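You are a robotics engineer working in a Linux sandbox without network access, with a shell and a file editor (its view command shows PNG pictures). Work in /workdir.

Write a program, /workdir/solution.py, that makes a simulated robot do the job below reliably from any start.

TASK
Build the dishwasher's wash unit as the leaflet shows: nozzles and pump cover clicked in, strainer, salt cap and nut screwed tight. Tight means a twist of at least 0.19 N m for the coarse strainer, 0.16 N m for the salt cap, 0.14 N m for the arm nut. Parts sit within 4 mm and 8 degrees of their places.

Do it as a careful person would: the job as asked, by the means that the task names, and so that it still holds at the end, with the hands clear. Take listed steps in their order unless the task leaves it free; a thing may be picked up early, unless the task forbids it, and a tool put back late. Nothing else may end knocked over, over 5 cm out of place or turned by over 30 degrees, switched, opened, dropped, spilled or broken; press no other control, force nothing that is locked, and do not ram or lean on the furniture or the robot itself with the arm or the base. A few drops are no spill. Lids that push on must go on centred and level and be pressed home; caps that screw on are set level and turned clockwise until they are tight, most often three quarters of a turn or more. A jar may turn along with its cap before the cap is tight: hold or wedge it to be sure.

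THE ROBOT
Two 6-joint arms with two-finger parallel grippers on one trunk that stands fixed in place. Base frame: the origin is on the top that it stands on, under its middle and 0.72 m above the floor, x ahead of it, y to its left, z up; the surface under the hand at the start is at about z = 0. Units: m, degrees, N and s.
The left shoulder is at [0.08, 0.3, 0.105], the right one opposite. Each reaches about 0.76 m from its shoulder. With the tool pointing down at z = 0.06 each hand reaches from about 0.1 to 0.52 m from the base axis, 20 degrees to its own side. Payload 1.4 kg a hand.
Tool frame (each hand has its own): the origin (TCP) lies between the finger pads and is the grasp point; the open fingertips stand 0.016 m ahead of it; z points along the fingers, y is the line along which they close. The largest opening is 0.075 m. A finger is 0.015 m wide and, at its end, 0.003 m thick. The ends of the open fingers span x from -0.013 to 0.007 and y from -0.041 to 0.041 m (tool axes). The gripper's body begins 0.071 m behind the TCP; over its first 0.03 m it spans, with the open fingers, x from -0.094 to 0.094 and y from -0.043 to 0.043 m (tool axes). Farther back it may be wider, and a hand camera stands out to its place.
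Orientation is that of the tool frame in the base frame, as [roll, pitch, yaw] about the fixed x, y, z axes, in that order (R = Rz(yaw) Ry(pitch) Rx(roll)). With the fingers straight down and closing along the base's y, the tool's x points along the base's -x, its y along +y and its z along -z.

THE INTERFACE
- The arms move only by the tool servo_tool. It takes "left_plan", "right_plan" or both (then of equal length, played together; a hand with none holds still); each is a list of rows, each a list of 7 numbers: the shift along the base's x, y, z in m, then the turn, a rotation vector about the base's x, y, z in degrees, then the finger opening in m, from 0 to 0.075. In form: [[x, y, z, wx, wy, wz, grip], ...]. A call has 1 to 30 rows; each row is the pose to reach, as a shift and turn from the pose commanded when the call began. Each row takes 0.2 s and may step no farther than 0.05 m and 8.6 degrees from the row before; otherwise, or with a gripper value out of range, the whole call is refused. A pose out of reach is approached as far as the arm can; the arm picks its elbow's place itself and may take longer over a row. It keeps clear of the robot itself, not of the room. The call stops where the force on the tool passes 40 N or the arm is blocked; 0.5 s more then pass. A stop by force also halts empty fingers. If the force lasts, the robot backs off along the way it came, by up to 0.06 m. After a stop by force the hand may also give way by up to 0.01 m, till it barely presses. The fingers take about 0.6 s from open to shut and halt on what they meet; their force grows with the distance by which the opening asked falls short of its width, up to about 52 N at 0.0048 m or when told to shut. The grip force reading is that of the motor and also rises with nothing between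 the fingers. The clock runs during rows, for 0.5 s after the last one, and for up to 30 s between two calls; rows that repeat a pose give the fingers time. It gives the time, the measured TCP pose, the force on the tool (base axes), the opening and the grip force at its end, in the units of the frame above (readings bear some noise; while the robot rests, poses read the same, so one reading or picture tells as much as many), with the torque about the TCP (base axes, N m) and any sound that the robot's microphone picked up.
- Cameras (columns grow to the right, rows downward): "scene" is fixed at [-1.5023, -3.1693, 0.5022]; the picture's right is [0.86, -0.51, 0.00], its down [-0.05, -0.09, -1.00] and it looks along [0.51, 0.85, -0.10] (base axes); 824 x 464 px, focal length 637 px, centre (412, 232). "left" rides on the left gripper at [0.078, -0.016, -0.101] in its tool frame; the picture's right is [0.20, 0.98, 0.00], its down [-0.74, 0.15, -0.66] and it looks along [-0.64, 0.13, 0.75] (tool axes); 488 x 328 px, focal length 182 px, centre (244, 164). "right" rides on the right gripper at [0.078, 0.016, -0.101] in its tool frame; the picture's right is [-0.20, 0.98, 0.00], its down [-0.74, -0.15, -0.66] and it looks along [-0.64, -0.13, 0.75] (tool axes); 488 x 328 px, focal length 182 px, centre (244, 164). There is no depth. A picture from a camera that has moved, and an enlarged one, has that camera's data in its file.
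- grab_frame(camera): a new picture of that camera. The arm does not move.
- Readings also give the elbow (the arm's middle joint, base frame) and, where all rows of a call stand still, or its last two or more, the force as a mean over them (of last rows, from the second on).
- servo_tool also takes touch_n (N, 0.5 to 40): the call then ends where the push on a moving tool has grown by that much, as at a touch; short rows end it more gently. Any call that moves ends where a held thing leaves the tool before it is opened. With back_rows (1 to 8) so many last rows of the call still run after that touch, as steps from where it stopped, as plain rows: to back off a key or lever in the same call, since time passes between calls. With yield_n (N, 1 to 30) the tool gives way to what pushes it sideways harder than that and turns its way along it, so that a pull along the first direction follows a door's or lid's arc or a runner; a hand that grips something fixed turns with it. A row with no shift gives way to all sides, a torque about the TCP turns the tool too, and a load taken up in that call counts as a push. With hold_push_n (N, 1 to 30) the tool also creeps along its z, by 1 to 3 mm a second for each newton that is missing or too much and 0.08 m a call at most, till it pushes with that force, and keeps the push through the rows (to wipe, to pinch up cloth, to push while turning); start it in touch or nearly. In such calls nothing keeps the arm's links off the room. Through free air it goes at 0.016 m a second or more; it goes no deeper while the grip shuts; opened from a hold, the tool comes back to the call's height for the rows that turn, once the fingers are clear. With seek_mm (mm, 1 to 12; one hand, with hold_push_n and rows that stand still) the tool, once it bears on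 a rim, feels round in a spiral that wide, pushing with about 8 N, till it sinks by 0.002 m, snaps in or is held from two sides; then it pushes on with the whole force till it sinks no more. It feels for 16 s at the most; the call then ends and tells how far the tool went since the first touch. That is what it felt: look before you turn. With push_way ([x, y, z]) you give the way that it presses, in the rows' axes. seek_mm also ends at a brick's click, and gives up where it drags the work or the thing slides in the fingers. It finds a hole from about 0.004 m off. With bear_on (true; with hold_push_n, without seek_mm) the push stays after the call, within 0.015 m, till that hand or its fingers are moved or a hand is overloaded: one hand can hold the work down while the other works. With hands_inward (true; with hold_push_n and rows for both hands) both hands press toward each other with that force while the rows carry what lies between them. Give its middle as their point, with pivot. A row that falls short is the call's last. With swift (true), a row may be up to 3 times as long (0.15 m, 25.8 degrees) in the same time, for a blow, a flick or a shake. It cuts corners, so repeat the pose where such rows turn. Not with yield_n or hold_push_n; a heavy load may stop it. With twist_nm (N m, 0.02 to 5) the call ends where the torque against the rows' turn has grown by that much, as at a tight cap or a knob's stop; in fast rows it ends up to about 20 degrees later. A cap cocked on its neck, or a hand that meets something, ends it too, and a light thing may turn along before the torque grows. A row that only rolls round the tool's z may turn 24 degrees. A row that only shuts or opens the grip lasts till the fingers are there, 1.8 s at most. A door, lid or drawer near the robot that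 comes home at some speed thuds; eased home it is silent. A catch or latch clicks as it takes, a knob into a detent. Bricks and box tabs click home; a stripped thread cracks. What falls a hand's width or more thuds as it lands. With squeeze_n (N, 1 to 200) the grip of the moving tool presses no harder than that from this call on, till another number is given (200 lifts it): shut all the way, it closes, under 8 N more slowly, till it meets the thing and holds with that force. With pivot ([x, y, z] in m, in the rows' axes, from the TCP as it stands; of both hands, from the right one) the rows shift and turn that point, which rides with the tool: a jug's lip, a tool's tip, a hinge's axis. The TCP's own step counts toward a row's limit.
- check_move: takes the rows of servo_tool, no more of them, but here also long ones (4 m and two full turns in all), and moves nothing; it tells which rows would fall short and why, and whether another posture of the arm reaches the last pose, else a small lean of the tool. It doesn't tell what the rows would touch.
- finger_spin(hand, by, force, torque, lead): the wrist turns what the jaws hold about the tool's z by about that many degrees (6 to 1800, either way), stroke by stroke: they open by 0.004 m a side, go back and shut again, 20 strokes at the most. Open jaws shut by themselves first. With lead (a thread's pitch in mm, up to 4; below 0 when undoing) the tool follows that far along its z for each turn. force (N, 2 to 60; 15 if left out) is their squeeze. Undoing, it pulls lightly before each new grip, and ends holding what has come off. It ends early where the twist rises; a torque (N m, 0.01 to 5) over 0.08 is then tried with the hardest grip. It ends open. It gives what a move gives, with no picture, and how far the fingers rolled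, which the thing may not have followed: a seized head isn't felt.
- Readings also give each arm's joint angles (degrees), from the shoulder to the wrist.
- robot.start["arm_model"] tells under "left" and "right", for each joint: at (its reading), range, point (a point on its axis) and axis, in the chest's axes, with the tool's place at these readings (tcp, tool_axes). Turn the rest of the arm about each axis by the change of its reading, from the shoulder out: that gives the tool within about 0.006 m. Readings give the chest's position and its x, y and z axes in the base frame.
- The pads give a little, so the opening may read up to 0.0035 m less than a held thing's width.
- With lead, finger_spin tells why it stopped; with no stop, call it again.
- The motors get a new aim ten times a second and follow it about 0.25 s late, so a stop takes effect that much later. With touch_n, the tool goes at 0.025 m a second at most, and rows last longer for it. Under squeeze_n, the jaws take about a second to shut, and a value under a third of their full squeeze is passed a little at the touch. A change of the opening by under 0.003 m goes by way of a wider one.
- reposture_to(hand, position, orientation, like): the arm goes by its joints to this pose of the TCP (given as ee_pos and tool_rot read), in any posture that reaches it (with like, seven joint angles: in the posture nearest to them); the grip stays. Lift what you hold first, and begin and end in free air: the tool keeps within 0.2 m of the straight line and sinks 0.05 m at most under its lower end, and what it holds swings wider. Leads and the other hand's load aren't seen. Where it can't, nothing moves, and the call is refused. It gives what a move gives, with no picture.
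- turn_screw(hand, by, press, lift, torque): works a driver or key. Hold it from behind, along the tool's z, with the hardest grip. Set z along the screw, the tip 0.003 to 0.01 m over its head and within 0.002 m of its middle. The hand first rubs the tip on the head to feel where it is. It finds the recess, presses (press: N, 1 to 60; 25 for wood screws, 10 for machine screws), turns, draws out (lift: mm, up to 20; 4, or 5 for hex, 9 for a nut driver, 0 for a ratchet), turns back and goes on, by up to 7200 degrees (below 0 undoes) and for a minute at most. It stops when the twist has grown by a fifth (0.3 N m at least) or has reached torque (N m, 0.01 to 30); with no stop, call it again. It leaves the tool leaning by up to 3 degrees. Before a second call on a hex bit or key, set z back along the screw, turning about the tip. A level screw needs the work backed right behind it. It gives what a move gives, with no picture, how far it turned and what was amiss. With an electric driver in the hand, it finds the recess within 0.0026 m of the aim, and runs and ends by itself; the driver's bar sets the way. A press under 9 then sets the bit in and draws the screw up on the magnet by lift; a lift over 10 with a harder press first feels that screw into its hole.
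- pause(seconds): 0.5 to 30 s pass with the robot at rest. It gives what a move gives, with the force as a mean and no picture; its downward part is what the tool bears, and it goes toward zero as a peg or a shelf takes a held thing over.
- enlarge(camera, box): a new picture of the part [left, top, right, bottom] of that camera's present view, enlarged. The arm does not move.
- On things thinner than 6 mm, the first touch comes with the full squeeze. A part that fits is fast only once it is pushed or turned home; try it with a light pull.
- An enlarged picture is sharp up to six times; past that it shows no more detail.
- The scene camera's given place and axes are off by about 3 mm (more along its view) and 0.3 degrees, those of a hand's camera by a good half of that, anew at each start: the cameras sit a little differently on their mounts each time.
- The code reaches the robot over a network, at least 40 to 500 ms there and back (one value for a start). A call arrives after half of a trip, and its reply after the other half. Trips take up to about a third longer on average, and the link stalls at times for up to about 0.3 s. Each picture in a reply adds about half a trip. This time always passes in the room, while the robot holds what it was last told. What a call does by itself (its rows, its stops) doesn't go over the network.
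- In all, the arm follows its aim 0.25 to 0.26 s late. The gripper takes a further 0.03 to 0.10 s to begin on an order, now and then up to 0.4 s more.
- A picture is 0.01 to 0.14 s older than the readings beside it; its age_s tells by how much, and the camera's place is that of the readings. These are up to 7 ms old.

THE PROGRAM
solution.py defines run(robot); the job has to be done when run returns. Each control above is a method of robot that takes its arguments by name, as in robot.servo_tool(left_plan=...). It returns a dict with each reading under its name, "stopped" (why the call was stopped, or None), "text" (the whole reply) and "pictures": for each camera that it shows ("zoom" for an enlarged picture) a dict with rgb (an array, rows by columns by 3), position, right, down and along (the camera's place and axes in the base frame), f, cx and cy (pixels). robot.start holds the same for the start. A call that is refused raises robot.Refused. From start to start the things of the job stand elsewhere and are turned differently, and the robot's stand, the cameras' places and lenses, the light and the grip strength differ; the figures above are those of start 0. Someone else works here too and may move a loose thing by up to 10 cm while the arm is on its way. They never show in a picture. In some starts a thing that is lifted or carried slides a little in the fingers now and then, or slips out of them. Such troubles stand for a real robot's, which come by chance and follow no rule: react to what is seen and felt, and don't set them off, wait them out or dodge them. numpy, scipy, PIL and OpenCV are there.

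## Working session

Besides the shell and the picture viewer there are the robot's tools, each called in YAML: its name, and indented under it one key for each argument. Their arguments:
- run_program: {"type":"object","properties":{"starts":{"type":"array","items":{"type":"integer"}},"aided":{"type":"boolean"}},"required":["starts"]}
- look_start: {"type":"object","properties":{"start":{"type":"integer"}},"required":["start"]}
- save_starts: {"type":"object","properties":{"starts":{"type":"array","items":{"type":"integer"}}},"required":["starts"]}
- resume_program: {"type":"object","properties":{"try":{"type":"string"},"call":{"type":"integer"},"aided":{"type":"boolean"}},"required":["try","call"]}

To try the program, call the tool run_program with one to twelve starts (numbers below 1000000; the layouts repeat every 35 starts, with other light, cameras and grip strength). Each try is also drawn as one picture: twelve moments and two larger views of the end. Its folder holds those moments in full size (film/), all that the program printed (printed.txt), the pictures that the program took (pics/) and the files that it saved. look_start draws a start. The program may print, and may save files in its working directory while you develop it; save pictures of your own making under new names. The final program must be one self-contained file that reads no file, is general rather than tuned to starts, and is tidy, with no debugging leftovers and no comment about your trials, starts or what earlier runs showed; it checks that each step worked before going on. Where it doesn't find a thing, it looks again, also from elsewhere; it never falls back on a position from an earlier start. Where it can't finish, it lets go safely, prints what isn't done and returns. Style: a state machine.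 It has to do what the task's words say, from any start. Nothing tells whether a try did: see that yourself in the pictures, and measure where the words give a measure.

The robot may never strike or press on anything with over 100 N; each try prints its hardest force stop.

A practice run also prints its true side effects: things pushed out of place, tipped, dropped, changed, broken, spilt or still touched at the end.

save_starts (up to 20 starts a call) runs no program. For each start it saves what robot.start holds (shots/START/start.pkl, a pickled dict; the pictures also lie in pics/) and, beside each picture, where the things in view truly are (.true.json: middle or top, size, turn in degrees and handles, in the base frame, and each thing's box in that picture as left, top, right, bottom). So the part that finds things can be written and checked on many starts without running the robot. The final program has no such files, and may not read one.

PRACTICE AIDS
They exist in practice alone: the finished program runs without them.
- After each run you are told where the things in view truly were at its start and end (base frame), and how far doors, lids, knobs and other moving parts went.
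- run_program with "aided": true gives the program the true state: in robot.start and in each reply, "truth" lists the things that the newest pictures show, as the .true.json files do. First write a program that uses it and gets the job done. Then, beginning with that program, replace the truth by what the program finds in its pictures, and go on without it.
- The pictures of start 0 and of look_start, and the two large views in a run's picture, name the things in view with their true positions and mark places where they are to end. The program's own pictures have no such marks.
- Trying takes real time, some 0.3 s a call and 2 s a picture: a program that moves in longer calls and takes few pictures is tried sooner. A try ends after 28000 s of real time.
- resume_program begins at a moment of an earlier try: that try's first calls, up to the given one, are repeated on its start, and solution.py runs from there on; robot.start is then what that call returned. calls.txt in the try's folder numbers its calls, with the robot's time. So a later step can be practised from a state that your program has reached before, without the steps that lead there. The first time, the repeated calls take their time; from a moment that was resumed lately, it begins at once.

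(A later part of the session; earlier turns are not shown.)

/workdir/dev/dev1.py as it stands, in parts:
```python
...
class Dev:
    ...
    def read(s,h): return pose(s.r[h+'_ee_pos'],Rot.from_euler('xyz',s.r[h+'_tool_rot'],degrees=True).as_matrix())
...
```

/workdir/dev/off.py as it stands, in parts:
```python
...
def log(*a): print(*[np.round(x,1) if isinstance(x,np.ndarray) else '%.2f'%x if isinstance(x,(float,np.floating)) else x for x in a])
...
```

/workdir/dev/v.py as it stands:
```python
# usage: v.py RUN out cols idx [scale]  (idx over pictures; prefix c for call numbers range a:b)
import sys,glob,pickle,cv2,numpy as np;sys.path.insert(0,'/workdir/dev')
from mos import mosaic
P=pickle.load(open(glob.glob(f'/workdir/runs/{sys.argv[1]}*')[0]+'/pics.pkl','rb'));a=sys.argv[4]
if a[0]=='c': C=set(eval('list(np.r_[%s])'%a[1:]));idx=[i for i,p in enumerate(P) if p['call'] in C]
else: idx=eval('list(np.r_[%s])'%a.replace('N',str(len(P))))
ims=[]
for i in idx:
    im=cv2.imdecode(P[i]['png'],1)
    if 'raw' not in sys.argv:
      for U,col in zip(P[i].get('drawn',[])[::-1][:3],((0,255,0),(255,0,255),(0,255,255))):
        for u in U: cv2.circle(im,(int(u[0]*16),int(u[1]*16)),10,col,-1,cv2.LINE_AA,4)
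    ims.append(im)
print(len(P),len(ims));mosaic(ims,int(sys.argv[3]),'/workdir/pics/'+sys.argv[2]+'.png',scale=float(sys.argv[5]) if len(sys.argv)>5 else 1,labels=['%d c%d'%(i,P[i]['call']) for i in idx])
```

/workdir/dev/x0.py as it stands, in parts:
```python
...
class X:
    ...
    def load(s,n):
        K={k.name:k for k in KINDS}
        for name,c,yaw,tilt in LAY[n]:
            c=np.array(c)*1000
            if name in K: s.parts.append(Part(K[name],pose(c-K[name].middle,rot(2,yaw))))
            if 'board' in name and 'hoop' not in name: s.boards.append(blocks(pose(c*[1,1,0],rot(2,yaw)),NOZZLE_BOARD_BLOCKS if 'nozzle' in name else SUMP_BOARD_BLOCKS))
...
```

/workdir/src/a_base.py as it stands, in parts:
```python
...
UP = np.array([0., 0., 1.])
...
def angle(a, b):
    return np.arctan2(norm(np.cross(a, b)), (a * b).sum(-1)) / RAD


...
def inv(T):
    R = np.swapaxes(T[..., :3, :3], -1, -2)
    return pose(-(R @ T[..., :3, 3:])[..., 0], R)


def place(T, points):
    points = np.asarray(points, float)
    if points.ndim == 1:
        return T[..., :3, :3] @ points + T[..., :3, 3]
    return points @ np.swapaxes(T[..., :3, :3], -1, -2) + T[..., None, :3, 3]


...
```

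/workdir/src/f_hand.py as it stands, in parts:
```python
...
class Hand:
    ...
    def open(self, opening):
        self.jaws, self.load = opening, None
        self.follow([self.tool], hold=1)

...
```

```bash
cd /workdir; ls runs/035_start5; W=150 dev/lg 035_start5 600 830
```

```text
calls.txt
film
film.png
log.txt
pics
pics.pkl
printed.txt
solution.py
states.pkl
601|944 seat 0.90 [ 0.3 -0.3 -0. ] yaw 0.4
602|944 held 0.72 0.73 [ 0.2  0.  -0.2  0.  -0.   0. ]
604|948 near [ 0.2 -0.4] 109.24 F 0.60
605|949 lower 100.30 [0.7 0.6] 101.34 F 0.80 
606|950 press [1.2 0.6] 99.79 F 3.25
607|952 press [1.1 0. ] 98.78 F 4.10
608|953 press [1. 0.] 98.18 F 5.99
609|954 press [0.9 1.1] 96.46 F 8.16
610|955  # servo_tool  heard: snap
610|955 press [1.  0.7] 93.36 F 9.06
611|956 eased [0.4 0.4] 97.26 F -0.30
615|959 seat 0.91 [ 0.3  0.1 -0.7] yaw -0.9
616|959 check spray nozzle 0.66 [0.4 0.6 0.5] tilt 1.5 TRUE [ 280. -212.  110.] y-124 t1
616|959 plan spray nozzle right cost 1.1 lean -15 hole 86 rest None at [ 541.8 -416.9   11.2]
619|972 recheck 0.61 [ 2.6 -0.3  1.5] tilt 0 TRUE [ 537. -420.   11.] y134 t0
622|976 close [-0.2 -0.5  0.7] F -0.10
623|978 shut 13.40 33.90
625|979 held 0.74 0.74 [ 0.3 -0.8 -0.1 -0.4 -1.2 -0. ]
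626|979 not allowed 15 right hand would fall short: row 9 (row 9: joint 6 at its end (1 is at the shoulder); short by 0.016 m and 193.0 degrees; anoth
626|979 carry cost 0.8 heading 75.00 -127.50
631|991 seat 0.89 [-0.6 -0.1 -0.2] yaw -1.0
632|991 held 0.71 0.74 [-0.1 -0.   0.2 -0.7  0.   0.1]
634|994 near [ 0.2 -0.4] 109.44 F 0.40
635|996 lower 100.30 [0.3 0.8] 102.70 F 0.70 
636|997 press [1.2 0.4] 101.74 F 3.60
637|998 press [1.5 0.4] 101.34 F 4.11
638|1000 press [ 1.9 -0.1] 101.04 F 5.30
639|1001 press [ 2.2 -0. ] 100.44 F 6.60
640|1002 press [ 2.3 -0. ] 99.93 F 7.56
641|1004 press [2.1 0.6] 99.61 F 9.43
642|1005 press [ 3. -0.] 99.15 F 10.19
643|1006 press [ 1. -0.] 95.55 F 9.41
644|1007  # servo_tool  heard: snap
644|1007 press [ 1.  -0.2] 92.43 F 11.07
645|1008 eased [ 0.2 -0.6] 98.70 F -0.50
649|1011 seat 0.87 [-0.4 -0.9 -0.6] yaw -0.9
650|1011 check spray nozzle 0.61 [-0.3  0.1 -0.5] tilt 1.2 TRUE [298. -41. 110.] y56 t2
650|1011 plan spray nozzle right cost 0.6 lean 10 hole -124 rest None at [ 396.1 -566.6   11.9]
653|1023 recheck 0.68 [2.5 3.6 0.8] tilt 0 TRUE [ 387. -567.   11.] y-66 t0
658|1029 close [-0.6 -0.2 -3.7] F 0.00
659|1030 shut 13.70 33.00
661|1032 held 0.79 0.79 [ 0.7 -0.8  1.3 -0.2  0.9 -0. ]
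662|1032 carry cost 14.9 heading 277.50 90.00
666|1037 seat 0.94 [ 0.2 -0.5 -0.3] yaw -0.7
667|1037 held 0.79 0.79 [-0.  -0.1 -0.  -0.2  0.2 -0. ]
669|1040 near [-0.4  0.5] 108.93 F -1.60
670|1041 lower 100.30 [-0.4 -0.5] 101.74 F 0.20 
671|1043 press [ 0.1 -0.5] 100.19 F 2.66
672|1044 press [0.1 0.1] 99.56 F 5.36
673|1045 press [1.  0.5] 98.68 F 7.40
674|1047 press [2.  0.5] 97.71 F 10.78
675|1048 press [2.6 0.4] 97.31 F 12.51
676|1049 press [3.1 0.8] 96.83 F 14.90
677|1050 eased [2.  0.3] 101.13 F -0.20
678|1052 pull 7.15 F -0.60
681|1055 BACK OFF 1
683|1055 seat 0.91 [ 0.5 -0.3 -0.5] yaw 1.5
684|1055 held 0.78 0.78 [-0.1 -0.   0.1  0.   0.3 -0. ]
687|1057 seat 0.93 [ 0.9 -0.5 -0.3] yaw 1.3
688|1057 held 0.80 0.80 [ 0.1  0.  -0.1  0.1 -0.2  0. ]
690|1060 near [0.2 0.3] 108.75 F 0.10
691|1062 lower 100.30 [0.1 0.5] 100.88 F 0.60 
692|1063 press [0.6 0.7] 99.48 F 4.75
693|1064 press [1.1 0.4] 98.92 F 6.64
694|1066 press [1.7 0.2] 98.44 F 8.96
695|1067 press [2.2 0.7] 97.74 F 10.72
696|1068 press [2.6 0.1] 97.03 F 13.35
697|1070 press [2.9 0.4] 96.55 F 14.52
698|1071 press [3.1 0.7] 96.16 F 17.68
699|1072 eased [2.2 0.7] 100.54 F 1.20
700|1074 pull 6.57 F -0.50
703|1077 BACK OFF 2
706|1078 seat 0.93 [ 0.6 -0.4 -0.4] yaw 2.2
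707|1078 held 0.79 0.79 [ 0.  -0.   0.  -0.1 -0.1 -0. ]
710|1082 near [0.1 0.5] 107.86 F 0.50
711|1084 lower 100.30 [ 0.6 -0.7] 101.84 F 0.00 
712|1085 press [ 0.4 -0.4] 99.74 F 2.15
713|1086 press [ 0.5 -0.2] 97.95 F 4.07
714|1088 press [ 0.9 -0.1] 96.77 F 5.72
715|1089 press [1.1 0.1] 95.28 F 7.31
716|1090 press [ 1.3 -0.3] 94.29 F 9.50
717|1091 press [ 1.7 -0.3] 93.63 F 12.20
718|1093 press [2. 0.] 92.89 F 14.66
719|1094 press [ 2.1 -0. ] 92.39 F 16.68
720|1095 eased [-1.4 -0.3] 99.70 F -1.20
721|1097 pull 7.33 F -1.40
724|1100 BACK OFF 3
726|1100 seat 0.93 [ 0.9 -0.6 -0.2] yaw 1.3
727|1100 held 0.79 0.79 [-0.  0.  0.  0.  0. -0.]
729|1103 near [-0.5  0.6] 108.81 F 1.80
730|1105 lower 100.30 [1.5 0.2] 101.59 F 0.90 
731|1106 press [ 1.5 -0.8] 99.50 F 3.00
732|1107 press [ 1.3 -1.8] 97.51 F 4.31
733|1109 press [ 1.2 -1.1] 96.20 F 5.55
734|1110 press [ 1.2 -0.8] 94.54 F 7.85
735|1111 press [ 1.2 -0.7] 93.84 F 10.58
736|1112 press [ 1.3 -0.4] 93.14 F 13.20
737|1114 press [ 1.5 -0.6] 92.41 F 15.78
738|1115 press [ 1.3 -0.3] 91.73 F 17.91
739|1116 eased [ 0.3 -1.7] 97.89 F -0.30
740|1118 pull 7.86 F -0.50
743|1121 BACK OFF 4
745|1121 seat 0.93 [ 0.8 -0.8 -0.3] yaw -0.8
746|1121 held 0.81 0.81 [ 0.  0. -0.  0. -0.  0.]
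750|1126 near [-0.3 -0.7] 107.66 F -0.90
751|1128 lower 100.30 [1.7 0.5] 101.90 F -0.10 
752|1129 press [1.3 0.7] 99.42 F 1.65
753|1130 press [1.7 1.1] 98.02 F 4.16
754|1132 press [1.8 1. ] 96.52 F 5.86
755|1133 press [1.6 0.8] 95.12 F 7.18
756|1134 press [1.8 0.8] 94.22 F 9.74
757|1136 press [2.  0.3] 93.24 F 11.68
758|1137 press [1.8 0.1] 92.64 F 14.22
759|1138 press [1.9 1.1] 91.74 F 17.54
760|1139 eased [0.4 0.8] 100.10 F 0.60
761|1141 pull 6.91 F -3.00
764|1144 BACK OFF 5
766|1144 seat 0.92 [ 0.8 -1.3 -0.3] yaw -1.6
767|1144 held 0.81 0.81 [-0.   0.   0.   0.1 -0.1  0. ]
769|1147 near [-0.3 -0.5] 107.92 F 0.30
770|1149 lower 100.30 [-0.3  0.1] 101.18 F -0.20 
771|1150 press [0.2 0.1] 99.80 F 2.79
772|1152 press [0.4 0.1] 99.20 F 4.40
773|1153 press [0.9 0.2] 98.33 F 7.57
774|1154 press [1.7 0.2] 97.38 F 10.77
775|1155 press [2.3 0.7] 96.89 F 12.47
776|1157 press [2.5 0.8] 96.58 F 14.33
777|1158 press [3.3 0.9] 95.90 F 17.46
778|1159 press [3.5 0.7] 94.19 F 19.26
779|1160 eased [-0.7 -0.2] 101.43 F -1.10
780|1162 pull 6.69 F -1.60
783|1166 BACK OFF 6
785|1166 seat 0.93 [ 0.7 -0.4 -0.9] yaw -0.3
786|1166 held 0.76 0.74 [-0.2  0.   0.2  0.1  0.2 -0. ]
789|1168 seat 0.94 [ 1.4 -0.8 -0.6] yaw -0.6
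790|1168 held 0.79 0.79 [ 0.1 -0.  -0.1  0.  -0.2  0. ]
792|1171 near [0.6 0.1] 108.53 F 1.00
793|1172 lower 100.30 [ 0.3 -0.1] 101.83 F -0.40 
794|1174 press [ 0.1 -0.5] 99.24 F 2.72
795|1175 press [ 0.4 -0.6] 97.35 F 5.14
796|1176 press [0.7 0.2] 96.04 F 6.65
797|1177 press [ 1.3 -0.3] 94.96 F 8.92
798|1179 press [1.6 0.3] 94.06 F 11.22
799|1180 press [1.9 0.3] 93.57 F 13.02
800|1181 press [ 2.1 -0.1] 92.57 F 16.05
801|1182 press [2.3 0.2] 92.10 F 19.07
802|1184 eased [-0.8 -0.4] 98.37 F -1.10
803|1185 pull 7.32 F -0.50
806|1189 BACK OFF 7
809|1194 held 0.82 0.82 [ 0.1 -0.  -0.   0.1 -0.1  0. ]
813|1200 set down [-0.5 -0.2 -0.8] F 7.90
816|1204 plan spray nozzle right cost 0.5 lean 10 hole -124 rest None at [131.3 -52.1  10.6]
819|1213 recheck 0.68 [ 0.1 -0.3 -0.4] tilt 0 TRUE [122. -57.  11.] y-4 t0
822|1217 close [0.8 0.9 0.3] F -0.90
823|1218 shut 13.50 35.00
825|1220 held 0.81 0.80 [ 0.6 -0.8  0.1  0.6  0.9  0. ]
826|1220 carry cost 1.1 heading 285.00 90.00
830|1225 seat 0.93 [ 1.1 -1.  -0.4] yaw -0.2
```

```bash
cd /workdir; for r in 035_start5 035_start11 035_start13; do echo == $r; awk '/plan (spray|drive)/{f=1} f' runs/$r/log.txt | grep -E "plan |close|carry|heard|BACK|eased|check|TROUBLE|set down|turning" | cut -c1-125 | awk '/BACK/{n++; next} /eased/{e=$0; next} {if(n)print "   backoffs",n; n=0; print}' | grep -v -E "^[0-9|]+ +#.*snap" | cut -c1-110; done | head -190
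```

```text
== 035_start5
586|918 plan spray nozzle right cost 0.6 lean 10 hole -86 rest None at [ 462.5 -364.5   19.3]
589|932 recheck 0.69 [ 4.3  0.4 -0. ] tilt 0 TRUE [ 457. -367.   19.] y175 t0
593|937 close [-0.1  0.1 -0.6] F 0.90
597|940 carry cost 2.4 heading 322.50 127.50
616|959 check spray nozzle 0.66 [0.4 0.6 0.5] tilt 1.5 TRUE [ 280. -212.  110.] y-124 t1
616|959 plan spray nozzle right cost 1.1 lean -15 hole 86 rest None at [ 541.8 -416.9   11.2]
619|972 recheck 0.61 [ 2.6 -0.3  1.5] tilt 0 TRUE [ 537. -420.   11.] y134 t0
622|976 close [-0.2 -0.5  0.7] F -0.10
626|979 carry cost 0.8 heading 75.00 -127.50
650|1011 check spray nozzle 0.61 [-0.3  0.1 -0.5] tilt 1.2 TRUE [298. -41. 110.] y56 t2
650|1011 plan spray nozzle right cost 0.6 lean 10 hole -124 rest None at [ 396.1 -566.6   11.9]
653|1023 recheck 0.68 [2.5 3.6 0.8] tilt 0 TRUE [ 387. -567.   11.] y-66 t0
658|1029 close [-0.6 -0.2 -3.7] F 0.00
662|1032 carry cost 14.9 heading 277.50 90.00
   backoffs 7
813|1200 set down [-0.5 -0.2 -0.8] F 7.90
816|1204 plan spray nozzle right cost 0.5 lean 10 hole -124 rest None at [131.3 -52.1  10.6]
819|1213 recheck 0.68 [ 0.1 -0.3 -0.4] tilt 0 TRUE [122. -57.  11.] y-4 t0
822|1217 close [0.8 0.9 0.3] F -0.90
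826|1220 carry cost 1.1 heading 285.00 90.00
   backoffs 1
865|1261 check spray nozzle 0.69 [ 1.2  0.1 -0.8] tilt 2.3 TRUE [ 277. -211.  110.] y-128 t0
865|1261 plan spray nozzle right cost 0.7 lean 10 hole 48 rest None at [ 373.8 -294.2   11.1]
868|1270 recheck 0.69 [ 0.7  1.3 -0.1] tilt 0 TRUE [ 365. -297.   11.] y137 t0
873|1276 close [ 0.8  0.1 -0.1] F 0.00
877|1279 carry cost 2.8 heading 277.50 45.00
897|1300 check spray nozzle 0.54 [ 0.9 -0.8 -0.1] tilt 2.5 TRUE [294. -79. 110.] y97 t1
897|1300 plan spray nozzle right cost 0.8 lean -15 hole 124 rest None at [ 222.9 -313.1   11.1]
900|1310 recheck 0.62 [ 0.1  1.3 -1.8] tilt 0 TRUE [ 216. -314.   11.] y-19 t0 old
904|1315 close [1.  0.1 1.1] F -0.30
911|1318 carry cost 0.6 heading 210.00 142.50
   backoffs 1
965|1382 check spray nozzle 0.53 [-0.2 -0.6  0.4] tilt 1.8 TRUE [304.  -3. 110.] y12 t2
965|1382 plan spray nozzle right cost 1.3 lean 15 hole -48 rest None at [ 520.3 -455.2   11.6]
968|1389 recheck 0.64 [ 6.5 -0.2 -1.4] tilt 0 TRUE [ 514. -458.   11.] y51 t0
971|1394 close [-0.6  0.1 -0.9] F -0.40
975|1397 carry cost 9.9 heading 30.00 -187.50
999|1424 check spray nozzle 0.66 [-0.3  0.9  1.4] tilt 1.7 TRUE [ 283. -174.  112.] y168 t2
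999|1424 plan drive nozzle right cost 0.5 lean 10 hole -162 rest None at [ 197.6 -496.9   11.2]
1002|1434 recheck 0.69 [3.6 0.5 1.5] tilt 0 TRUE [ 192. -498.   11.] y-106 t0
1006|1439 close [ 0.  -0.3  1.6] F 0.80
1010|1442 carry cost 0.5 heading 285.00 97.50
   backoffs 1
1051|1484 check drive nozzle 0.77 [0.2 0.4 0.7] tilt 1.9 TRUE [ 238. -279.  109.] y-40 t1
1051|1484 plan drive nozzle right cost 1.8 lean 35 hole 162 rest None at [ 537.6 -503.2   11.3]
1054|1490 recheck 0.62 [5.  1.  1.1] tilt 0 TRUE [ 531. -506.   11.] y-40 t0 old
1058|1496 close [-1.3 -1.2 -0.2] F 0.70
1062|1498 carry cost 4.3 heading 345.00 75.00
   backoffs 1
1123|1570 check drive nozzle 0.73 [ 0.5  0.6 -0.3] tilt 2.1 TRUE [348.  24. 109.] y10 t3
1123|1570 turning right 0.39 -16.43 0.00 4
1128|1577 close [-0.9 -0.1 -0.3] F -0.30
== 035_start11
607|1068 plan spray nozzle right cost 0.6 lean 10 hole 86 rest None at [ 148.7 -153.8   11.1]
610|1085 recheck 0.73 [-0.5  0.2 -1.6] tilt 0 TRUE [ 149. -152.   11.] y19 t0
612|1089 close [-0.  -0.1  0.7] F 0.50
616|1092 carry cost 0.5 heading 142.50 97.50
634|1115 check spray nozzle 0.72 [ 0.9  0.8 -0.7] tilt 2.3 TRUE [ 271. -127.  109.] y-44 t1
634|1115 plan spray nozzle left cost 0.5 lean 10 hole -124 rest None at [156.  -49.5  11. ]
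638|1135 recheck 0.66 [ 1.9 -3.3 -1.7] tilt 0 TRUE [159. -49.  11.] y43 t0
640|1139 close [-0.1 -0.   0.2] F 0.10
644|1143 carry cost 2.6 heading 37.50 -262.50
   backoffs 7
811|1367 set down [ 0.6 -0.3 -1.7] F 7.70
814|1372 plan spray nozzle left cost 0.5 lean 10 hole -124 rest None at [356.7 267.8  17.7]
817|1379 recheck 0.72 [-0.5  1.8  0.5] tilt 0 TRUE [359. 272.  19.] y103 t0
820|1384 close [ 0.3 -0.5  0.5] F 1.70
824|1388 carry cost 0.6 heading 37.50 -262.50
846|1415 check spray nozzle 0.64 [ 0.5 -0.6 -0.7] tilt 0.3 TRUE [278.  83. 110.] y56 t1
846|1415 plan spray nozzle right cost 1.6 lean 35 hole -86 rest None at [ 520.3 -344.5   11. ]
850|1428 recheck 0.68 [-2.1  2.2  1.3] tilt 0 TRUE [ 516. -341.   11.] y-54 t0
854|1434 close [-0.2 -0.5 -1.6] F 0.70
858|1439 carry cost 24.1 heading 172.50 97.50
   backoffs 1
917|1518 check spray nozzle 0.75 [0.4 1.1 3.4] tilt 0.5 TRUE [274.  45. 113.] y50 t2
917|1518 TROUBLE check failed spray nozzle 0.75 [0.4 1.1 3.4] 0.54
917|1518 plan spray nozzle left cost 0.8 lean 10 hole -86 rest None at [271.2  44.5 112.8]
921|1533 recheck 0.66 [ 0.9 -3.4 -2. ] tilt 0 TRUE [274.  45. 113.] y50 t2
924|1538 close [ 0.6  0.1 -1.2] F 0.30
   backoffs 6
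1067|1728 set down [ 0.  -0.2 -1.6] F 7.30
1070|1733 plan spray nozzle left cost 0.5 lean 10 hole -86 rest None at [356.2 268.   17.8]
1073|1740 recheck 0.72 [-0.8  1.6  0.3] tilt 0 TRUE [358. 271.  19.] y85 t0
1075|1743 close [-0.3 -0.1  0.4] F 0.50
1079|1747 carry cost 0.9 heading 30.00 -262.50
   backoffs 1
1125|1804 check spray nozzle 0.67 [ 0.7 -1.   0.2] tilt 2.1 TRUE [269.  46. 110.] y34 t3
1125|1804 plan spray nozzle right cost 0.7 lean 10 hole 124 rest None at [ 238.4 -317.2   31. ]
1129|1817 recheck 0.73 [ 3.5 -1.2 -9.4] tilt 0 TRUE [ 240. -315.   23.] y-135 t0
1129|1817 plan spray nozzle right cost 0.8 lean -20 hole 124 rest None at [ 322.2 -484.    11. ]
1132|1828 recheck 0.65 [-0.7  2.1  2.2] tilt 0 TRUE [ 321. -481.   11.] y-30 t0
1135|1833 close [-0.1  0.3 -0.5] F -0.20
1139|1837 carry cost 2.0 heading 352.50 7.50
   backoffs 7
1320|2084 set down [-0.1 -0.8 -0.9] F 4.50
1323|2088 plan spray nozzle right cost 0.8 lean -20 hole 124 rest None at [ 320.6 -482.8   12.8]
1326|2094 recheck 0.63 [-1.3  0.4  0.4] tilt 0 TRUE [ 318. -482.   11.] y-35 t0
1331|2101 close [-1.  -0.3 -1.8] F -0.90
1335|2104 carry cost 1.1 heading 352.50 7.50
   backoffs 2
1405|2201 check spray nozzle 0.59 [-0.2 -0.1  1.1] tilt 0.5 TRUE [ 289. -164.  111.] y167 t1
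1405|2201 plan spray nozzle right cost 1.0 lean -15 hole -48 rest None at [ 157.6 -245.7   11.1]
1408|2212 recheck 0.57 [ 0.5 -0.4  0.1] tilt 0 TRUE [ 159. -244.   11.] y74 t0
1413|2219 close [-0.2 -0.  -1.5] F 0.00
1420|2222 carry cost 1.7 heading 240.00 0.00
1447|2265 check spray nozzle 0.66 [-0.6 -0.6 -0.1] tilt 1.1 TRUE [274.   7. 111.] y-107 t1
1447|2265 plan spray nozzle right cost 1.7 lean -10 hole 48 rest None at [ 241.9 -318.5   21.7]
1461|2282 recheck 0.63 [-1.8  2.1  1.8] tilt 0 TRUE [ 240. -315.   23.] y-135 t0
1464|2287 close [-0.9 -0.9  0.1] F 2.20
1468|2290 carry cost 0.7 heading 7.50 0.00
1488|2315 check spray nozzle 0.65 [-0.1  1.  -1.1] tilt 0.4 TRUE [283. -88. 109.] y176 t0
1488|2315 plan drive nozzle right cost 0.7 lean 15 hole 162 rest None at [ 467.9 -295.9   11.6]
1491|2325 recheck 0.64 [ 0.2 -0.1  1. ] tilt 0 TRUE [ 467. -295.   11.] y9 t0
1495|2331 close [-0.1  0.5 -0.9] F 0.50
1499|2335 carry cost 3.0 heading 105.00 90.00
   backoffs 2
1572|2428 check drive nozzle 0.78 [-0.3  0.3  2.2] tilt 2.4 TRUE [ 294. -202.  111.] y28 t3
1572|2428 plan drive nozzle left cost 1.8 lean -20 hole -162 rest None at [ 263.4 -201.2   11.2]
1578|2443 recheck 0.00 [0. 0. 0.] tilt 0 TRUE [ 263. -200.   11.] y-89 t0 old
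1586|2456 plan drive nozzle left cost 1.3 lean -20 hole -162 rest None at [ 261.9 -202.9   11.2]
1589|2465 recheck 0.00 [-0.  0.  0.] tilt 0 TRUE [ 263. -200.   11.] y-89 t0
1595|2476 plan drive nozzle left cost 1.3 lean -20 hole -162 rest None at [ 262.4 -201.6   11.1]
1598|2484 recheck 0.00 [0. 0. 0.] tilt 0 TRUE [ 263. -200.   11.] y-89 t0
1604|2495 plan drive nozzle left cost 1.5 lean -20 hole -162 rest None at [ 262.8 -201.5   11.1]
1607|2504 recheck 0.00 [0. 0. 0.] tilt 0 TRUE [ 263. -200.   11.] y-89 t0
1613|2515 plan drive nozzle left cost 1.5 lean -15 hole -162 rest None at [ 262.2 -201.6   11.1]
1616|2526 recheck 0.00 [-0.  0.  0.] tilt 0 TRUE [ 263. -200.   11.] y-89 t0
1624|2539 plan drive nozzle left cost 1.8 lean -15 hole -162 rest None at [ 261.2 -202.9   11.2]
1627|2549 recheck 0.00 [ 0.  0. -0.] tilt 0 TRUE [ 263. -200.   11.] y-89 t0
1635|2562 plan drive nozzle left cost 1.4 lean -20 hole -162 rest None at [ 260.8 -202.3   11.2]
1638|2570 recheck 0.06 [ 0.8  1.1 -0.1] tilt 0 TRUE [ 263. -200.   11.] y-89 t0
== 035_start13
668|999 plan spray nozzle right cost 0.9 lean 25 hole 124 rest None at [ 339.2 -552.1   11.3]
671|1014 recheck 0.71 [-0.1 -5.2 -0.4] tilt 0 TRUE [ 347. -550.   11.] y150 t0
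675|1019 close [ 0.2  0.1 -0.2] F 0.40
679|1022 carry cost 4.5 heading 82.50 82.50
707|1049 check spray nozzle 0.74 [-0.5 -0.1 -0.1] tilt 0.6 TRUE [ 391. -241.  110.] y-114 t2
707|1049 plan spray nozzle right cost 0.6 lean 10 hole 86 rest None at [ 203.1 -200.3   11.1]
710|1061 recheck 0.69 [ 1.5  2.5 -1.3] tilt 0 TRUE [ 209. -193.   11.] y85 t0
713|1065 close [-0.6 -0.1 -1. ] F 0.00
717|1068 carry cost 2.2 heading 82.50 -270.00
737|1088 check spray nozzle 0.75 [ 1.2  0.  -1. ] tilt 2.2 TRUE [ 375. -207.  109.] y100 t1
737|1088 plan spray nozzle right cost 0.6 lean 10 hole -86 rest None at [ 257.5 -330.5   11.2]
740|1099 recheck 0.68 [ 2.  -2.9 -1.3] tilt 0 TRUE [ 265. -327.   11.] y-9 t0
743|1103 close [-0.8  0.2 -0.5] F -0.60
747|1106 carry cost 1.2 heading 150.00 105.00
   backoffs 2
811|1172 check spray nozzle 0.74 [ 0.3  0.6 -0.5] tilt 1.3 TRUE [318. -45. 109.] y124 t1
811|1172 plan spray nozzle right cost 0.7 lean 10 hole 48 rest None at [ 255.4 -298.4   11.1]
814|1183 recheck 0.73 [ 2.9 -2.4 -1.5] tilt 0 TRUE [ 263. -295.   11.] y110 t0
819|1189 close [-0.5  0.4 -1. ] F 0.20
823|1192 carry cost 3.7 heading 97.50 90.00
844|1213 check spray nozzle 0.68 [ 0.9  0.8 -0.9] tilt 2.3 TRUE [ 356. -174.  109.] y167 t1
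844|1213 plan spray nozzle right cost 1.2 lean -20 hole -124 rest None at [ 517.8 -442.    11.2]
847|1222 recheck 0.61 [ 2.9 -4.7  1.8] tilt 0 TRUE [ 527. -441.   11.] y171 t0
852|1227 close [-0.1 -0.6 -1.8] F 0.30
856|1230 carry cost 1.7 heading 240.00 15.00
881|1263 check spray nozzle 0.59 [ 0.2 -0.4 -0.2] tilt 1.2 TRUE [311.  -8. 109.] y108 t1
881|1263 plan spray nozzle right cost 2.4 lean -15 hole -48 rest None at [ 476.8 -545.9   11.2]
884|1270 recheck 0.69 [-7.4  0.   9.5] tilt 0 TRUE [ 477. -539.   19.] y132 t0
884|1270 plan spray nozzle right cost 1.4 lean -15 hole -48 rest None at [ 469.5 -545.9   20.7]
887|1274 recheck 0.66 [0.2 0.1 0.7] tilt 0 TRUE [ 477. -539.   19.] y132 t0
891|1278 close [ 0.3 -0.7  1.8] F 0.00
895|1281 carry cost 1.8 heading 232.50 15.00
919|1309 check spray nozzle 0.63 [-0.3  0.5 -0.8] tilt 1.7 TRUE [333. -80. 109.] y-152 t2
919|1309 plan drive nozzle right cost 0.6 lean 10 hole 162 rest None at [ 202.7 -424.9   11.1]
923|1322 recheck 0.73 [ 0.3 -5.2 -1.1] tilt 0 TRUE [ 209. -425.   11.] y180 t0
925|1325 close [-0.2 -0.2 -0.5] F 0.50
929|1328 carry cost 8.7 heading 82.50 -262.50
951|1350 check drive nozzle 0.80 [0.1 0.2 0.6] tilt 2.0 TRUE [ 380. -285.  108.] y-104 t0
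951|1350 plan drive nozzle right cost 0.9 lean -20 hole -162 rest None at [ 289.3 -576.4   11.3]
954|1356 recheck 0.00 [-1.1 -1.  -0.2] tilt 0 TRUE [ 297. -574.   11.] y138 t0 old
962|1369 plan drive nozzle right cost 10.6 lean -60 hole -162 rest None at [ 197.1 -560.1    8.2]
965|1381 recheck 0.64 [-0.5 -0.4 -0.3] tilt 88 TRUE [ 204. -557.    8.] y80 t90
970|1386 close [ 0.6  0.1 -0.2] F -0.40
974|1389 carry cost 6.3 heading 240.00 7.50
1003|1427  # servo_tool  heard: thud
1007|1428 check drive nozzle 0.07 [1.4 0.3 2.2] tilt 1.7 TRUE [307.  31. 128.] y-43 t1 old
1007|1428 TROUBLE check failed drive nozzle 0.07 [1.4 0.3 2.2] 1.72
1007|1428 plan drive nozzle left cost 1.0 lean 15 hole -162 rest None at [303.1  25.4 109.5]
1011|1441 recheck 0.00 [ 0.6  1.  -0.4] tilt 0 TRUE [307.  31. 128.] y-43 t1 old
1017|1449 plan drive nozzle right cost 9.4 lean 68 hole -162 rest [127.  -58.4  11.2] at [312.8  28.2   7.8]
1021|1488 recheck 0.00 [0. 0. 0.] tilt 92 TRUE [317.  33.   8.] y-122 t90
1029|1501 plan drive nozzle right cost 11.0 lean 68 hole -162 rest [127.  -58.4  11.2] at [311.8  27.5   8.1]
1032|1533 recheck 0.24 [-0.2 -1.  -0.5] tilt 93 TRUE [317.  33.   8.] y-122 t90
1038|1543 plan drive nozzle right cost 9.8 lean 68 hole -162 rest [127.  -58.4  11.2] at [311.9  28.1   8. ]
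1041|1575 recheck 0.00 [0. 0. 0.] tilt 93 TRUE [317.  33.   8.] y-122 t90
1049|1588 plan drive nozzle right cost 10.8 lean 68 hole -162 rest [127.  -58.4  11.2] at [312.   27.3   8.1]
1052|1622 recheck 0.00 [0. 0. 0.] tilt 93 TRUE [317.  33.   8.] y-122 t90
```

```bash
cd /workdir; W=110 dev/lg 035_start11 638 700; echo ...;  W=110 dev/lg 035_start11 817 846
```

```text
638|1135 recheck 0.66 [ 1.9 -3.3 -1.7] tilt 0 TRUE [159. -49.  11.] y43 t0
640|1139 close [-0.1 -0.   0.2] F 0.10
641|1141 shut 13.50 37.50
643|1143 held 0.81 0.81 [ 0.4  0.1  1.  -0.8  0.2  0. ]
644|1143 carry cost 2.6 heading 37.50 -262.50
648|1148 seat 0.89 [-1.4 -0.5 -0.5] yaw -0.6
649|1148 held 0.84 0.82 [ 0.2  0.1 -0.2  0.2  0.5  0. ]
651|1152 near [-0.2  0.1] 110.04 F 0.50
652|1154 lower 100.30 [ 0.6 -1. ] 100.96 F 1.20 
653|1155 press [ 0.6 -0.9] 99.07 F 2.84
654|1157 press [ 0.7 -0.9] 97.76 F 3.29
655|1158 press [ 0.2 -1.2] 96.95 F 5.34
656|1160 press [ 0.5 -0.7] 95.46 F 6.04
657|1161 press [ 0.6 -0.9] 94.70 F 7.47
658|1163 press [ 0.8 -0.8] 93.28 F 9.53
659|1164 press [ 0.4 -1.1] 91.88 F 9.50
660|1166 press [ 1.2 -0.7] 91.08 F 11.90
661|1167 press [ 0.9 -0.8] 90.35 F 14.23
662|1168 eased [-1.1 -0.6] 98.67 F -0.20
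663|1170 pull 6.49 F -3.10
666|1174 BACK OFF 1
669|1175 seat 0.91 [ 0.3  0.5 -0.6] yaw 1.1
670|1175 held 0.80 0.82 [ 0.2 -0.  -0.1 -0.1 -0.  -0. ]
673|1181 near [ 0.2 -0.7] 107.95 F 0.10
674|1182 lower 100.30 [-0.3 -0.3] 100.83 F 0.70 
675|1184 press [-0.4 -0.3] 99.96 F 1.74
676|1185 press [ 0.1 -0.3] 98.78 F 3.96
677|1187 press [ 0.2 -0.6] 98.17 F 5.39
678|1188 press [ 0.9 -0.8] 97.45 F 7.03
679|1190 press [ 3.  -3.1] 94.50 F 7.96
680|1191 press [ 2.9 -3.1] 93.39 F 9.07
681|1193 press [ 2.8 -2.9] 91.70 F 10.04
682|1194 press [ 2.3 -2.8] 91.03 F 11.33
683|1196 press [ 2.1 -3.3] 90.21 F 14.51
684|1197 press [ 1.7 -2.7] 89.51 F 16.31
685|1199 eased [-0.1 -2.3] 99.26 F -0.90
686|1200 pull 6.32 F -2.40
689|1204 BACK OFF 2
692|1205 seat 0.91 [ 0.7  0.7 -0.7] yaw 2.2
693|1205 held 0.81 0.79 [ 0.  -0.  -0.  -0.1 -0.  -0. ]
695|1210 near [0.  0.4] 109.35 F 0.10
696|1211 lower 100.30 [-0.1 -1.2] 100.23 F 1.20 
697|1213 press [ 0.6 -0.8] 98.03 F 3.76
698|1214 press [ 0.8 -0.6] 97.17 F 4.95
699|1216 press [ 0.8 -1. ] 96.64 F 6.02
700|1217 press [ 0.7 -1.3] 95.14 F 7.32
...
817|1379 recheck 0.72 [-0.5  1.8  0.5] tilt 0 TRUE [359. 272.  19.] y103 t0
820|1384 close [ 0.3 -0.5  0.5] F 1.70
821|1386 shut 13.50 38.40
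823|1388 held 0.81 0.77 [ 0.5  0.1 -0.  -0.5  0.5  0. ]
824|1388 carry cost 0.6 heading 37.50 -262.50
828|1393 seat 0.91 [-0.7 -0.1 -0.5] yaw 3.7
829|1393 held 0.84 0.79 [ 0.2  0.  -0.1 -0.2  0.5 -0. ]
831|1398 near [ 0.3 -0.6] 109.71 F 0.00
832|1399 lower 100.30 [ 0.2 -1.3] 100.99 F 1.70 
833|1401 press [ 0.8 -0.5] 99.36 F 3.07
834|1402 press [ 0.7 -0.4] 98.84 F 4.46
835|1404 press [ 0.3 -0.7] 98.34 F 4.85
836|1405 press [ 0.1 -1. ] 97.76 F 6.74
837|1406 press [ 0.5 -0.6] 96.96 F 9.19
838|1408 press [ 0.8 -0.7] 96.44 F 10.71
839|1409 press [ 1.  -0.7] 95.66 F 12.41
840|1411  # servo_tool  heard: snap
840|1411 press [-0.7 -0.9] 89.04 F 10.83
841|1412 eased [-0.6 -0.6] 96.53 F -0.80
845|1415 seat 0.87 [ 0.3  0.  -0.8] yaw 5.4
846|1415 check spray nozzle 0.64 [ 0.5 -0.6 -0.7] tilt 0.3 TRUE [278.  83. 110.] y56 t1
846|1415 plan spray nozzle right cost 1.6 lean 35 hole -86 rest None at [ 520.3 -344.5   11. ]
```

```bash
cd /workdir; python dev/v.py 035_start11 a 3 c642,648,649,822,828,829,1137,1143,1144 1
```

```text
336 6
```

View /workdir/pics/a.png

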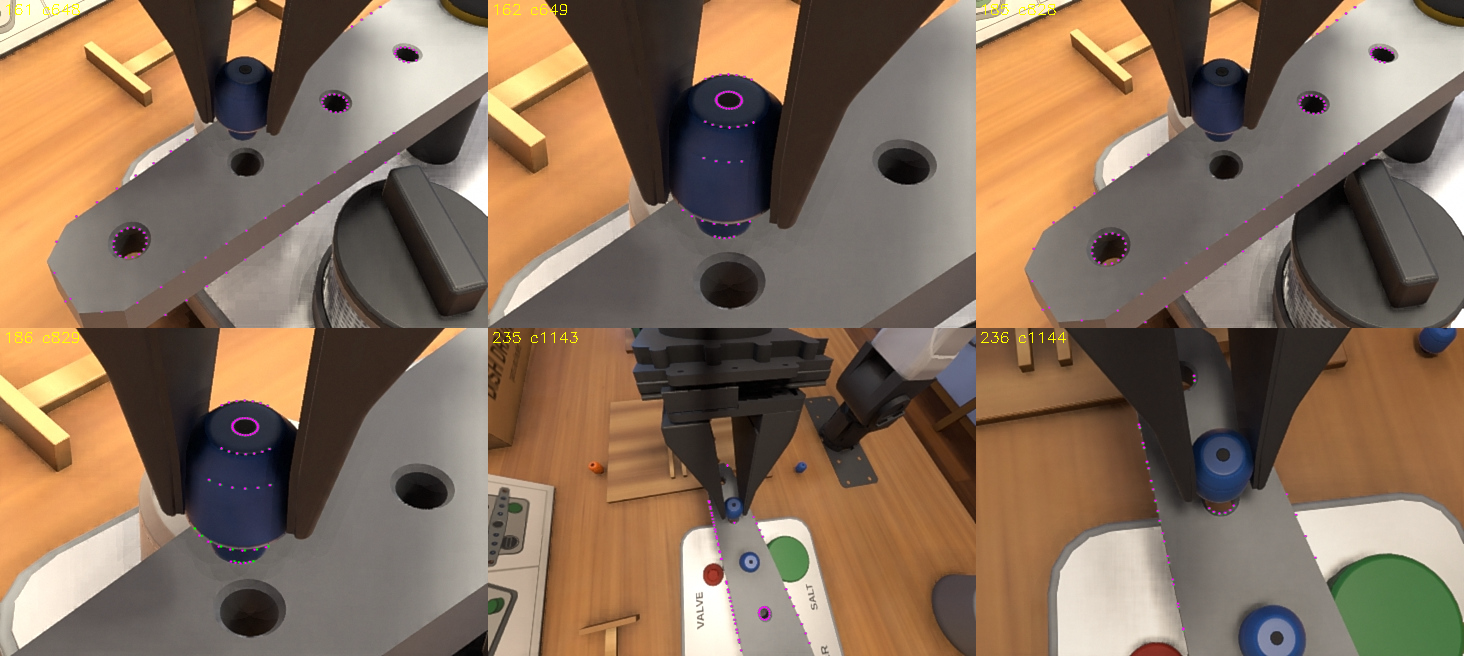

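```bash
cd /workdir; export OMP_NUM_THREADS=1; cat > dev/t.py <<'E'
exec(open('/workdir/dev/off.py').read())
for run in '035_start5','035_start11','035_start13':
    S=pickle.load(open(f'/workdir/runs/{run}/states.pkl','rb'));L=open(f'/workdir/runs/{run}/log.txt').read().split('\n')
    last=None
    for (n,s),(n2,s2) in zip(S,S[1:]):
        if n=='PRESS' and len(s['built'])>10:
            h=s['hands'][s['hand']];tips=place(inv(h['held']),[(x,y,16) for x in(-2.5,7.5) for y in(-9,9)])
            ls=[l for l in L if l and '|' in l.split()[0] and s['calls']<int(l.split('|')[0])<=s2['calls']]
            pr=[(float(l.split(']')[1].split()[0]),float(l.split()[-1])) for l in ls if ' press ' in l]
            ea=[l.split(']')[1].split()[0] for l in ls if ' eased ' in l];pu=[l.split()[2] for l in ls if ' pull ' in l]
            print(run[9:],s['calls'],'hand',s['hand'],'hole',s['task'][4],'tip %.1f'%tips[:,2].min(),'lean %.0f'%angle(h['held'][:3,2],-UP),'x %.1f'%place(h['held'],UP*15)[0],'SNAP' if s2['clicks']>s['clicks'] else 'no  ',pr[-2:],ea,pu)
E
python dev/t.py
```

```text
5 605 hand 1 hole -86 tip 8.6 lean 10 x -0.5 SNAP [(96.46, 8.16), (93.36, 9.06)] ['97.26'] []
5 635 hand 1 hole 86 tip 10.0 lean 16 x 1.2 SNAP [(95.55, 9.41), (92.43, 11.07)] ['98.70'] []
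5 670 hand 1 hole -124 tip 5.7 lean 11 x -1.4 no   [(97.31, 12.51), (96.83, 14.9)] ['101.13'] ['7.15']
5 691 hand 1 hole -124 tip 5.7 lean 11 x -1.4 no   [(96.55, 14.52), (96.16, 17.68)] ['100.54'] ['6.57']
5 711 hand 1 hole -124 tip 5.7 lean 11 x -1.4 no   [(92.89, 14.66), (92.39, 16.68)] ['99.70'] ['7.33']
5 730 hand 1 hole -124 tip 5.7 lean 11 x -1.4 no   [(92.41, 15.78), (91.73, 17.91)] ['97.89'] ['7.86']
5 751 hand 1 hole -124 tip 5.7 lean 11 x -1.4 no   [(92.64, 14.22), (91.74, 17.54)] ['100.10'] ['6.91']
5 770 hand 1 hole -124 tip 5.7 lean 11 x -1.3 no   [(95.9, 17.46), (94.19, 19.26)] ['101.43'] ['6.69']
5 793 hand 1 hole -124 tip 5.6 lean 11 x -1.3 no   [(92.57, 16.05), (92.1, 19.07)] ['98.37'] ['7.32']
5 834 hand 1 hole -124 tip 9.7 lean 11 x 0.9 no   [(97.13, 12.35), (96.54, 14.91)] ['100.28'] ['7.18']
5 854 hand 1 hole -124 tip 9.8 lean 11 x 0.8 SNAP [(94.66, 8.2), (90.84, 7.98)] ['99.32'] []
5 885 hand 1 hole 48 tip 9.1 lean 11 x 0.4 SNAP [(98.69, 8.96), (95.6, 9.89)] ['98.11'] []
5 922 hand 1 hole 124 tip 10.4 lean 17 x 0.4 no   [(92.2, 13.17), (91.68, 14.08)] ['100.34'] ['6.19']
5 946 hand 1 hole 124 tip 9.9 lean 16 x 0.7 SNAP [(81.95, 10.64), (81.66, 12.78)] ['97.24'] []
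5 984 hand 1 hole -48 tip 7.2 lean 16 x 1.0 no   [(96.5, 13.9), (96.26, 15.19)] ['98.46'] ['3.68']
5 1018 hand 1 hole -162 tip 12.3 lean 9 x 0.6 no   [(76.9, 0.64), (72.11, 0.68)] ['96.62'] ['9.20']
5 1040 hand 1 hole -162 tip 12.4 lean 9 x 0.5 SNAP [(92.35, 8.46), (87.93, 9.09)] ['96.24'] []
5 1072 hand 1 hole 162 tip 8.2 lean 38 x -0.3 no   [(93.02, 11.51), (92.69, 12.12)] ['102.00'] ['10.38']
5 1106 hand 1 hole 162 tip 7.9 lean 37 x 0.2 SNAP [(91.57, 9.43), (88.34, 9.38)] ['100.82'] []
11 623 hand 1 hole 86 tip 10.7 lean 11 x -0.1 SNAP [(96.91, 8.25), (93.69, 6.99)] ['97.30'] []
11 652 hand 0 hole -124 tip 8.4 lean 11 x -1.2 no   [(91.08, 11.9), (90.35, 14.23)] ['98.67'] ['6.49']
11 674 hand 0 hole -124 tip 8.5 lean 11 x -1.3 no   [(90.21, 14.51), (89.51, 16.31)] ['99.26'] ['6.32']
11 696 hand 0 hole -124 tip 8.5 lean 11 x -1.4 no   [(89.99, 14.78), (89.55, 17.39)] ['96.89'] ['7.69']
11 718 hand 0 hole -124 tip 8.5 lean 11 x -1.4 no   [(89.57, 16.63), (88.79, 19.44)] ['98.20'] ['7.00']
11 742 hand 0 hole -124 tip 8.5 lean 11 x -1.4 no   [(89.34, 17.9), (88.54, 20.59)] ['98.55'] ['6.92']
11 766 hand 0 hole -124 tip 8.5 lean 10 x -1.4 no   [(94.2, 18.59), (93.68, 20.63)] ['100.21'] ['8.81']
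11 788 hand 0 hole -124 tip 8.2 lean 11 x -1.1 no   [(89.35, 17.69), (88.71, 19.34)] ['97.10'] ['7.66']
11 832 hand 0 hole -124 tip 10.4 lean 11 x -0.0 SNAP [(95.66, 12.41), (89.04, 10.83)] ['96.53'] []
11 867 hand 1 hole -86 tip 4.7 lean 36 x -1.3 no   [(94.62, 13.63), (94.41, 15.06)] ['100.95'] ['6.28']
11 895 hand 1 hole -86 tip 4.3 lean 37 x -0.9 no   [(94.97, 12.5), (94.48, 14.87)] ['102.55'] ['4.18']
11 927 hand 0 hole -86 tip 9.5 lean 10 x 0.6 no   [(92.16, 12.39), (91.75, 15.63)] ['97.97'] ['4.94']
11 947 hand 0 hole -86 tip 8.0 lean 12 x 0.2 no   [(93.24, 15.08), (92.85, 16.86)] ['98.61'] ['5.57']
11 968 hand 0 hole -86 tip 7.8 lean 12 x 0.3 no   [(92.97, 16.28), (92.62, 19.77)] ['99.95'] ['4.77']
11 991 hand 0 hole -86 tip 7.9 lean 12 x 0.2 no   [(98.06, 17.24), (97.63, 19.55)] ['101.87'] ['5.32']
11 1019 hand 0 hole -86 tip 7.8 lean 11 x 0.2 no   [(93.49, 17.82), (93.04, 19.82)] ['101.45'] ['4.53']
11 1044 hand 0 hole -86 tip 7.8 lean 11 x 0.2 no   [(93.16, 18.88), (92.86, 20.87)] ['98.03'] ['7.03']
11 1089 hand 0 hole -86 tip 9.8 lean 11 x -1.2 no   [(98.38, 12.36), (98.07, 14.42)] ['102.32'] ['6.62']
11 1110 hand 0 hole -86 tip 9.8 lean 11 x -1.2 SNAP [(92.22, 11.27), (91.73, 12.21)] ['99.63'] []
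11 1148 hand 1 hole 124 tip 8.7 lean 20 x 0.6 no   [(91.41, 13.7), (90.71, 15.53)] ['98.92'] ['7.93']
11 1170 hand 1 hole 124 tip 8.8 lean 20 x 0.5 no   [(96.01, 13.48), (95.52, 15.36)] ['102.38'] ['7.30']
11 1193 hand 1 hole 124 tip 9.2 lean 20 x 0.1 no   [(96.19, 15.37), (95.7, 17.0)] ['102.51'] ['6.53']
11 1218 hand 1 hole 124 tip 8.9 lean 20 x 0.5 no   [(89.37, 14.88), (88.87, 16.82)] ['99.59'] ['6.25']
11 1241 hand 1 hole 124 tip 8.7 lean 20 x 0.6 no   [(95.41, 17.13), (95.13, 18.99)] ['102.60'] ['6.12']
11 1269 hand 1 hole 124 tip 9.1 lean 20 x 0.2 no   [(94.41, 19.64), (92.92, 20.4)] ['103.12'] ['9.55']
11 1295 hand 1 hole 124 tip 9.1 lean 20 x 0.2 no   [(89.01, 18.41), (88.14, 20.11)] ['101.70'] ['5.64']
11 1345 hand 1 hole 124 tip 9.5 lean 20 x 0.6 no   [(96.09, 12.6), (95.58, 14.11)] ['101.45'] ['7.05']
11 1366 hand 1 hole 124 tip 9.6 lean 20 x 0.5 no   [(95.28, 15.86), (94.9, 17.36)] ['102.33'] ['8.32']
11 1391 hand 1 hole 124 tip 9.6 lean 20 x 0.5 SNAP [(90.44, 10.28), (89.63, 12.26)] ['99.73'] []
11 1428 hand 1 hole -48 tip 9.6 lean 16 x -0.5 no   [(94.86, 13.08), (94.65, 15.48)] ['99.19'] ['2.33']
11 1477 hand 1 hole 48 tip 10.9 lean 10 x 0.6 SNAP [(99.28, 8.53), (95.27, 9.35)] ['97.69'] []
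11 1507 hand 1 hole 162 tip 7.9 lean 15 x 0.2 no   [(94.52, 14.67), (93.64, 16.7)] ['100.71'] ['6.33']
11 1528 hand 1 hole 162 tip 7.9 lean 15 x 0.3 no   [(88.05, 13.96), (87.13, 15.84)] ['99.69'] ['8.33']
11 1552 hand 1 hole 162 tip 8.2 lean 14 x -0.2 no   [(76.42, 13.81), (76.03, 16.18)] ['96.41'] ['3.32']
13 691 hand 1 hole 124 tip 7.4 lean 26 x 0.5 SNAP [(92.71, 9.32), (89.53, 9.48)] ['98.28'] []
13 724 hand 1 hole 86 tip 8.9 lean 10 x -0.9 SNAP [(95.66, 9.24), (92.2, 10.41)] ['97.65'] []
13 754 hand 1 hole -86 tip 9.5 lean 11 x 0.9 no   [(99.57, 11.15), (99.16, 14.29)] ['102.42'] ['7.46']
13 777 hand 1 hole -86 tip 9.2 lean 11 x 1.1 no   [(99.54, 13.53), (99.43, 14.63)] ['103.47'] ['6.97']
13 798 hand 1 hole -86 tip 9.6 lean 10 x 0.8 SNAP [(96.05, 9.57), (92.42, 10.16)] ['99.63'] []
13 832 hand 1 hole 48 tip 8.5 lean 11 x -0.0 SNAP [(98.13, 8.94), (94.68, 8.94)] ['99.15'] []
13 865 hand 1 hole -124 tip 8.6 lean 20 x 0.3 SNAP [(95.05, 8.98), (91.63, 8.37)] ['99.56'] []
13 906 hand 1 hole -48 tip 9.6 lean 16 x 0.2 SNAP [(96.93, 7.82), (95.4, 8.68)] ['99.70'] []
13 938 hand 1 hole 162 tip 6.4 lean 10 x 0.9 SNAP [(93.05, 8.81), (88.8, 8.77)] ['97.30'] []
13 983 hand 1 hole -162 tip 11.7 lean 61 x -1.7 no   [(92.77, 11.33), (92.4, 11.7)] ['102.76'] ['3.40']
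```

```bash
cd /workdir; head -5 runs/035_start5/calls.txt; ls -l --time-style=full-iso runs/035_start5/pics | sed -n '2,4p;200,202p'; ls runs/035_start5/pics | wc -l; ls -l --time-style=full-iso runs/035_start5 | cut -c23-; python - <<'E'
import re,collections
for run in '035_start5','035_start13':
    L=[l for l in open(f'/workdir/runs/{run}/log.txt') if '==' in l]
    T=collections.Counter();C=collections.Counter();N=collections.Counter()
    for a,b in zip(L,L[1:]):
        ca,ta=map(float,a.split()[0].split('|'));cb,tb=map(float,b.split()[0].split('|'));n=a.split()[-1]
        T[n]+=tb-ta;C[n]+=cb-ca;N[n]+=1
    print(run,' '.join('%s %dx %ds %dc;'%(n,N[n],T[n],C[n]) for n,_ in T.most_common()))
E
```

```text
1 2.4 s servo_tool
2 5.5 s servo_tool
3 8.5 s servo_tool
4 8.6 s grab_frame
5 12.9 s servo_tool
-rw-r--r-- 1 agent agent    197 1970-01-01 00:00:00.000000000 +0000 000_left.json
-rw-r--r-- 1 agent agent 207193 1970-01-01 00:00:00.000000000 +0000 000_left.png
-rw-r--r-- 1 agent agent    201 1970-01-01 00:00:00.000000000 +0000 000_right.json
-rw-r--r-- 1 agent agent    203 1970-01-01 00:00:00.000000000 +0000 150_zoom.json
-rw-r--r-- 1 agent agent 192443 1970-01-01 00:00:00.000000000 +0000 150_zoom.png
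-rw-r--r-- 1 agent agent    199 1970-01-01 00:00:00.000000000 +0000 155_zoom.json
512

nt    26032 1970-01-01 00:00:00.000000000 +0000 calls.txt
nt     4096 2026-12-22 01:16:01.270469371 +0000 film
nt  1162868 1970-01-01 00:00:00.000000000 +0000 film.png
nt    43654 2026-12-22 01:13:37.530463346 +0000 log.txt
nt    20480 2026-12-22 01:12:45.932679969 +0000 pics
nt 20696250 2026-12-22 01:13:43.934463615 +0000 pics.pkl
nt      257 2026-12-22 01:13:44.014463618 +0000 printed.txt
nt   164080 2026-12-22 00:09:26.977838889 +0000 solution.py
nt  8245945 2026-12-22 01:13:44.006463618 +0000 states.pkl
035_start5 SCREW 3x 376s 190c; PRESS 20x 280s 222c; INSERT 30x 214s 139c; APPROACH 21x 191s 69c; GRIP 21x 156s 141c; CARRY 20x 112s 46c; SURVEY 1x 82s 49c; RELEASE 19x 51s 38c; CALIBRATE 1x 32s 17c; LINE_UP 30x 30s 130c; ENGAGE 3x 22s 10c; TURN_ARM 1x 16s 10c; SET_DOWN 1x 15s 10c; FIND_PLATE 1x 8s 4c; RECOVER 1x 1s 1c; NEXT 23x 0s 0c; PLAN 21x 0s 0c; CHECK 19x 0s 57c; ALIGN 2x 0s 0c;
035_start13 APPROACH 28x 384s 96c; SCREW 3x 348s 178c; INSERT 26x 217s 139c; GRIP 19x 131s 129c; PRESS 11x 130s 111c; CARRY 20x 112s 43c; SURVEY 1x 81s 52c; LOCATE 6x 70s 44c; CALIBRATE 2x 66s 35c; RELEASE 19x 51s 38c; ENGAGE 4x 36s 18c; FIND_PLATE 2x 22s 10c; LINE_UP 27x 18s 112c; RECOVER 1x 2s 1c; NEXT 36x 0s 0c; PLAN 28x 0s 0c; CHECK 19x 0s 57c; GIVE_UP 1x 0s 0c;
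```

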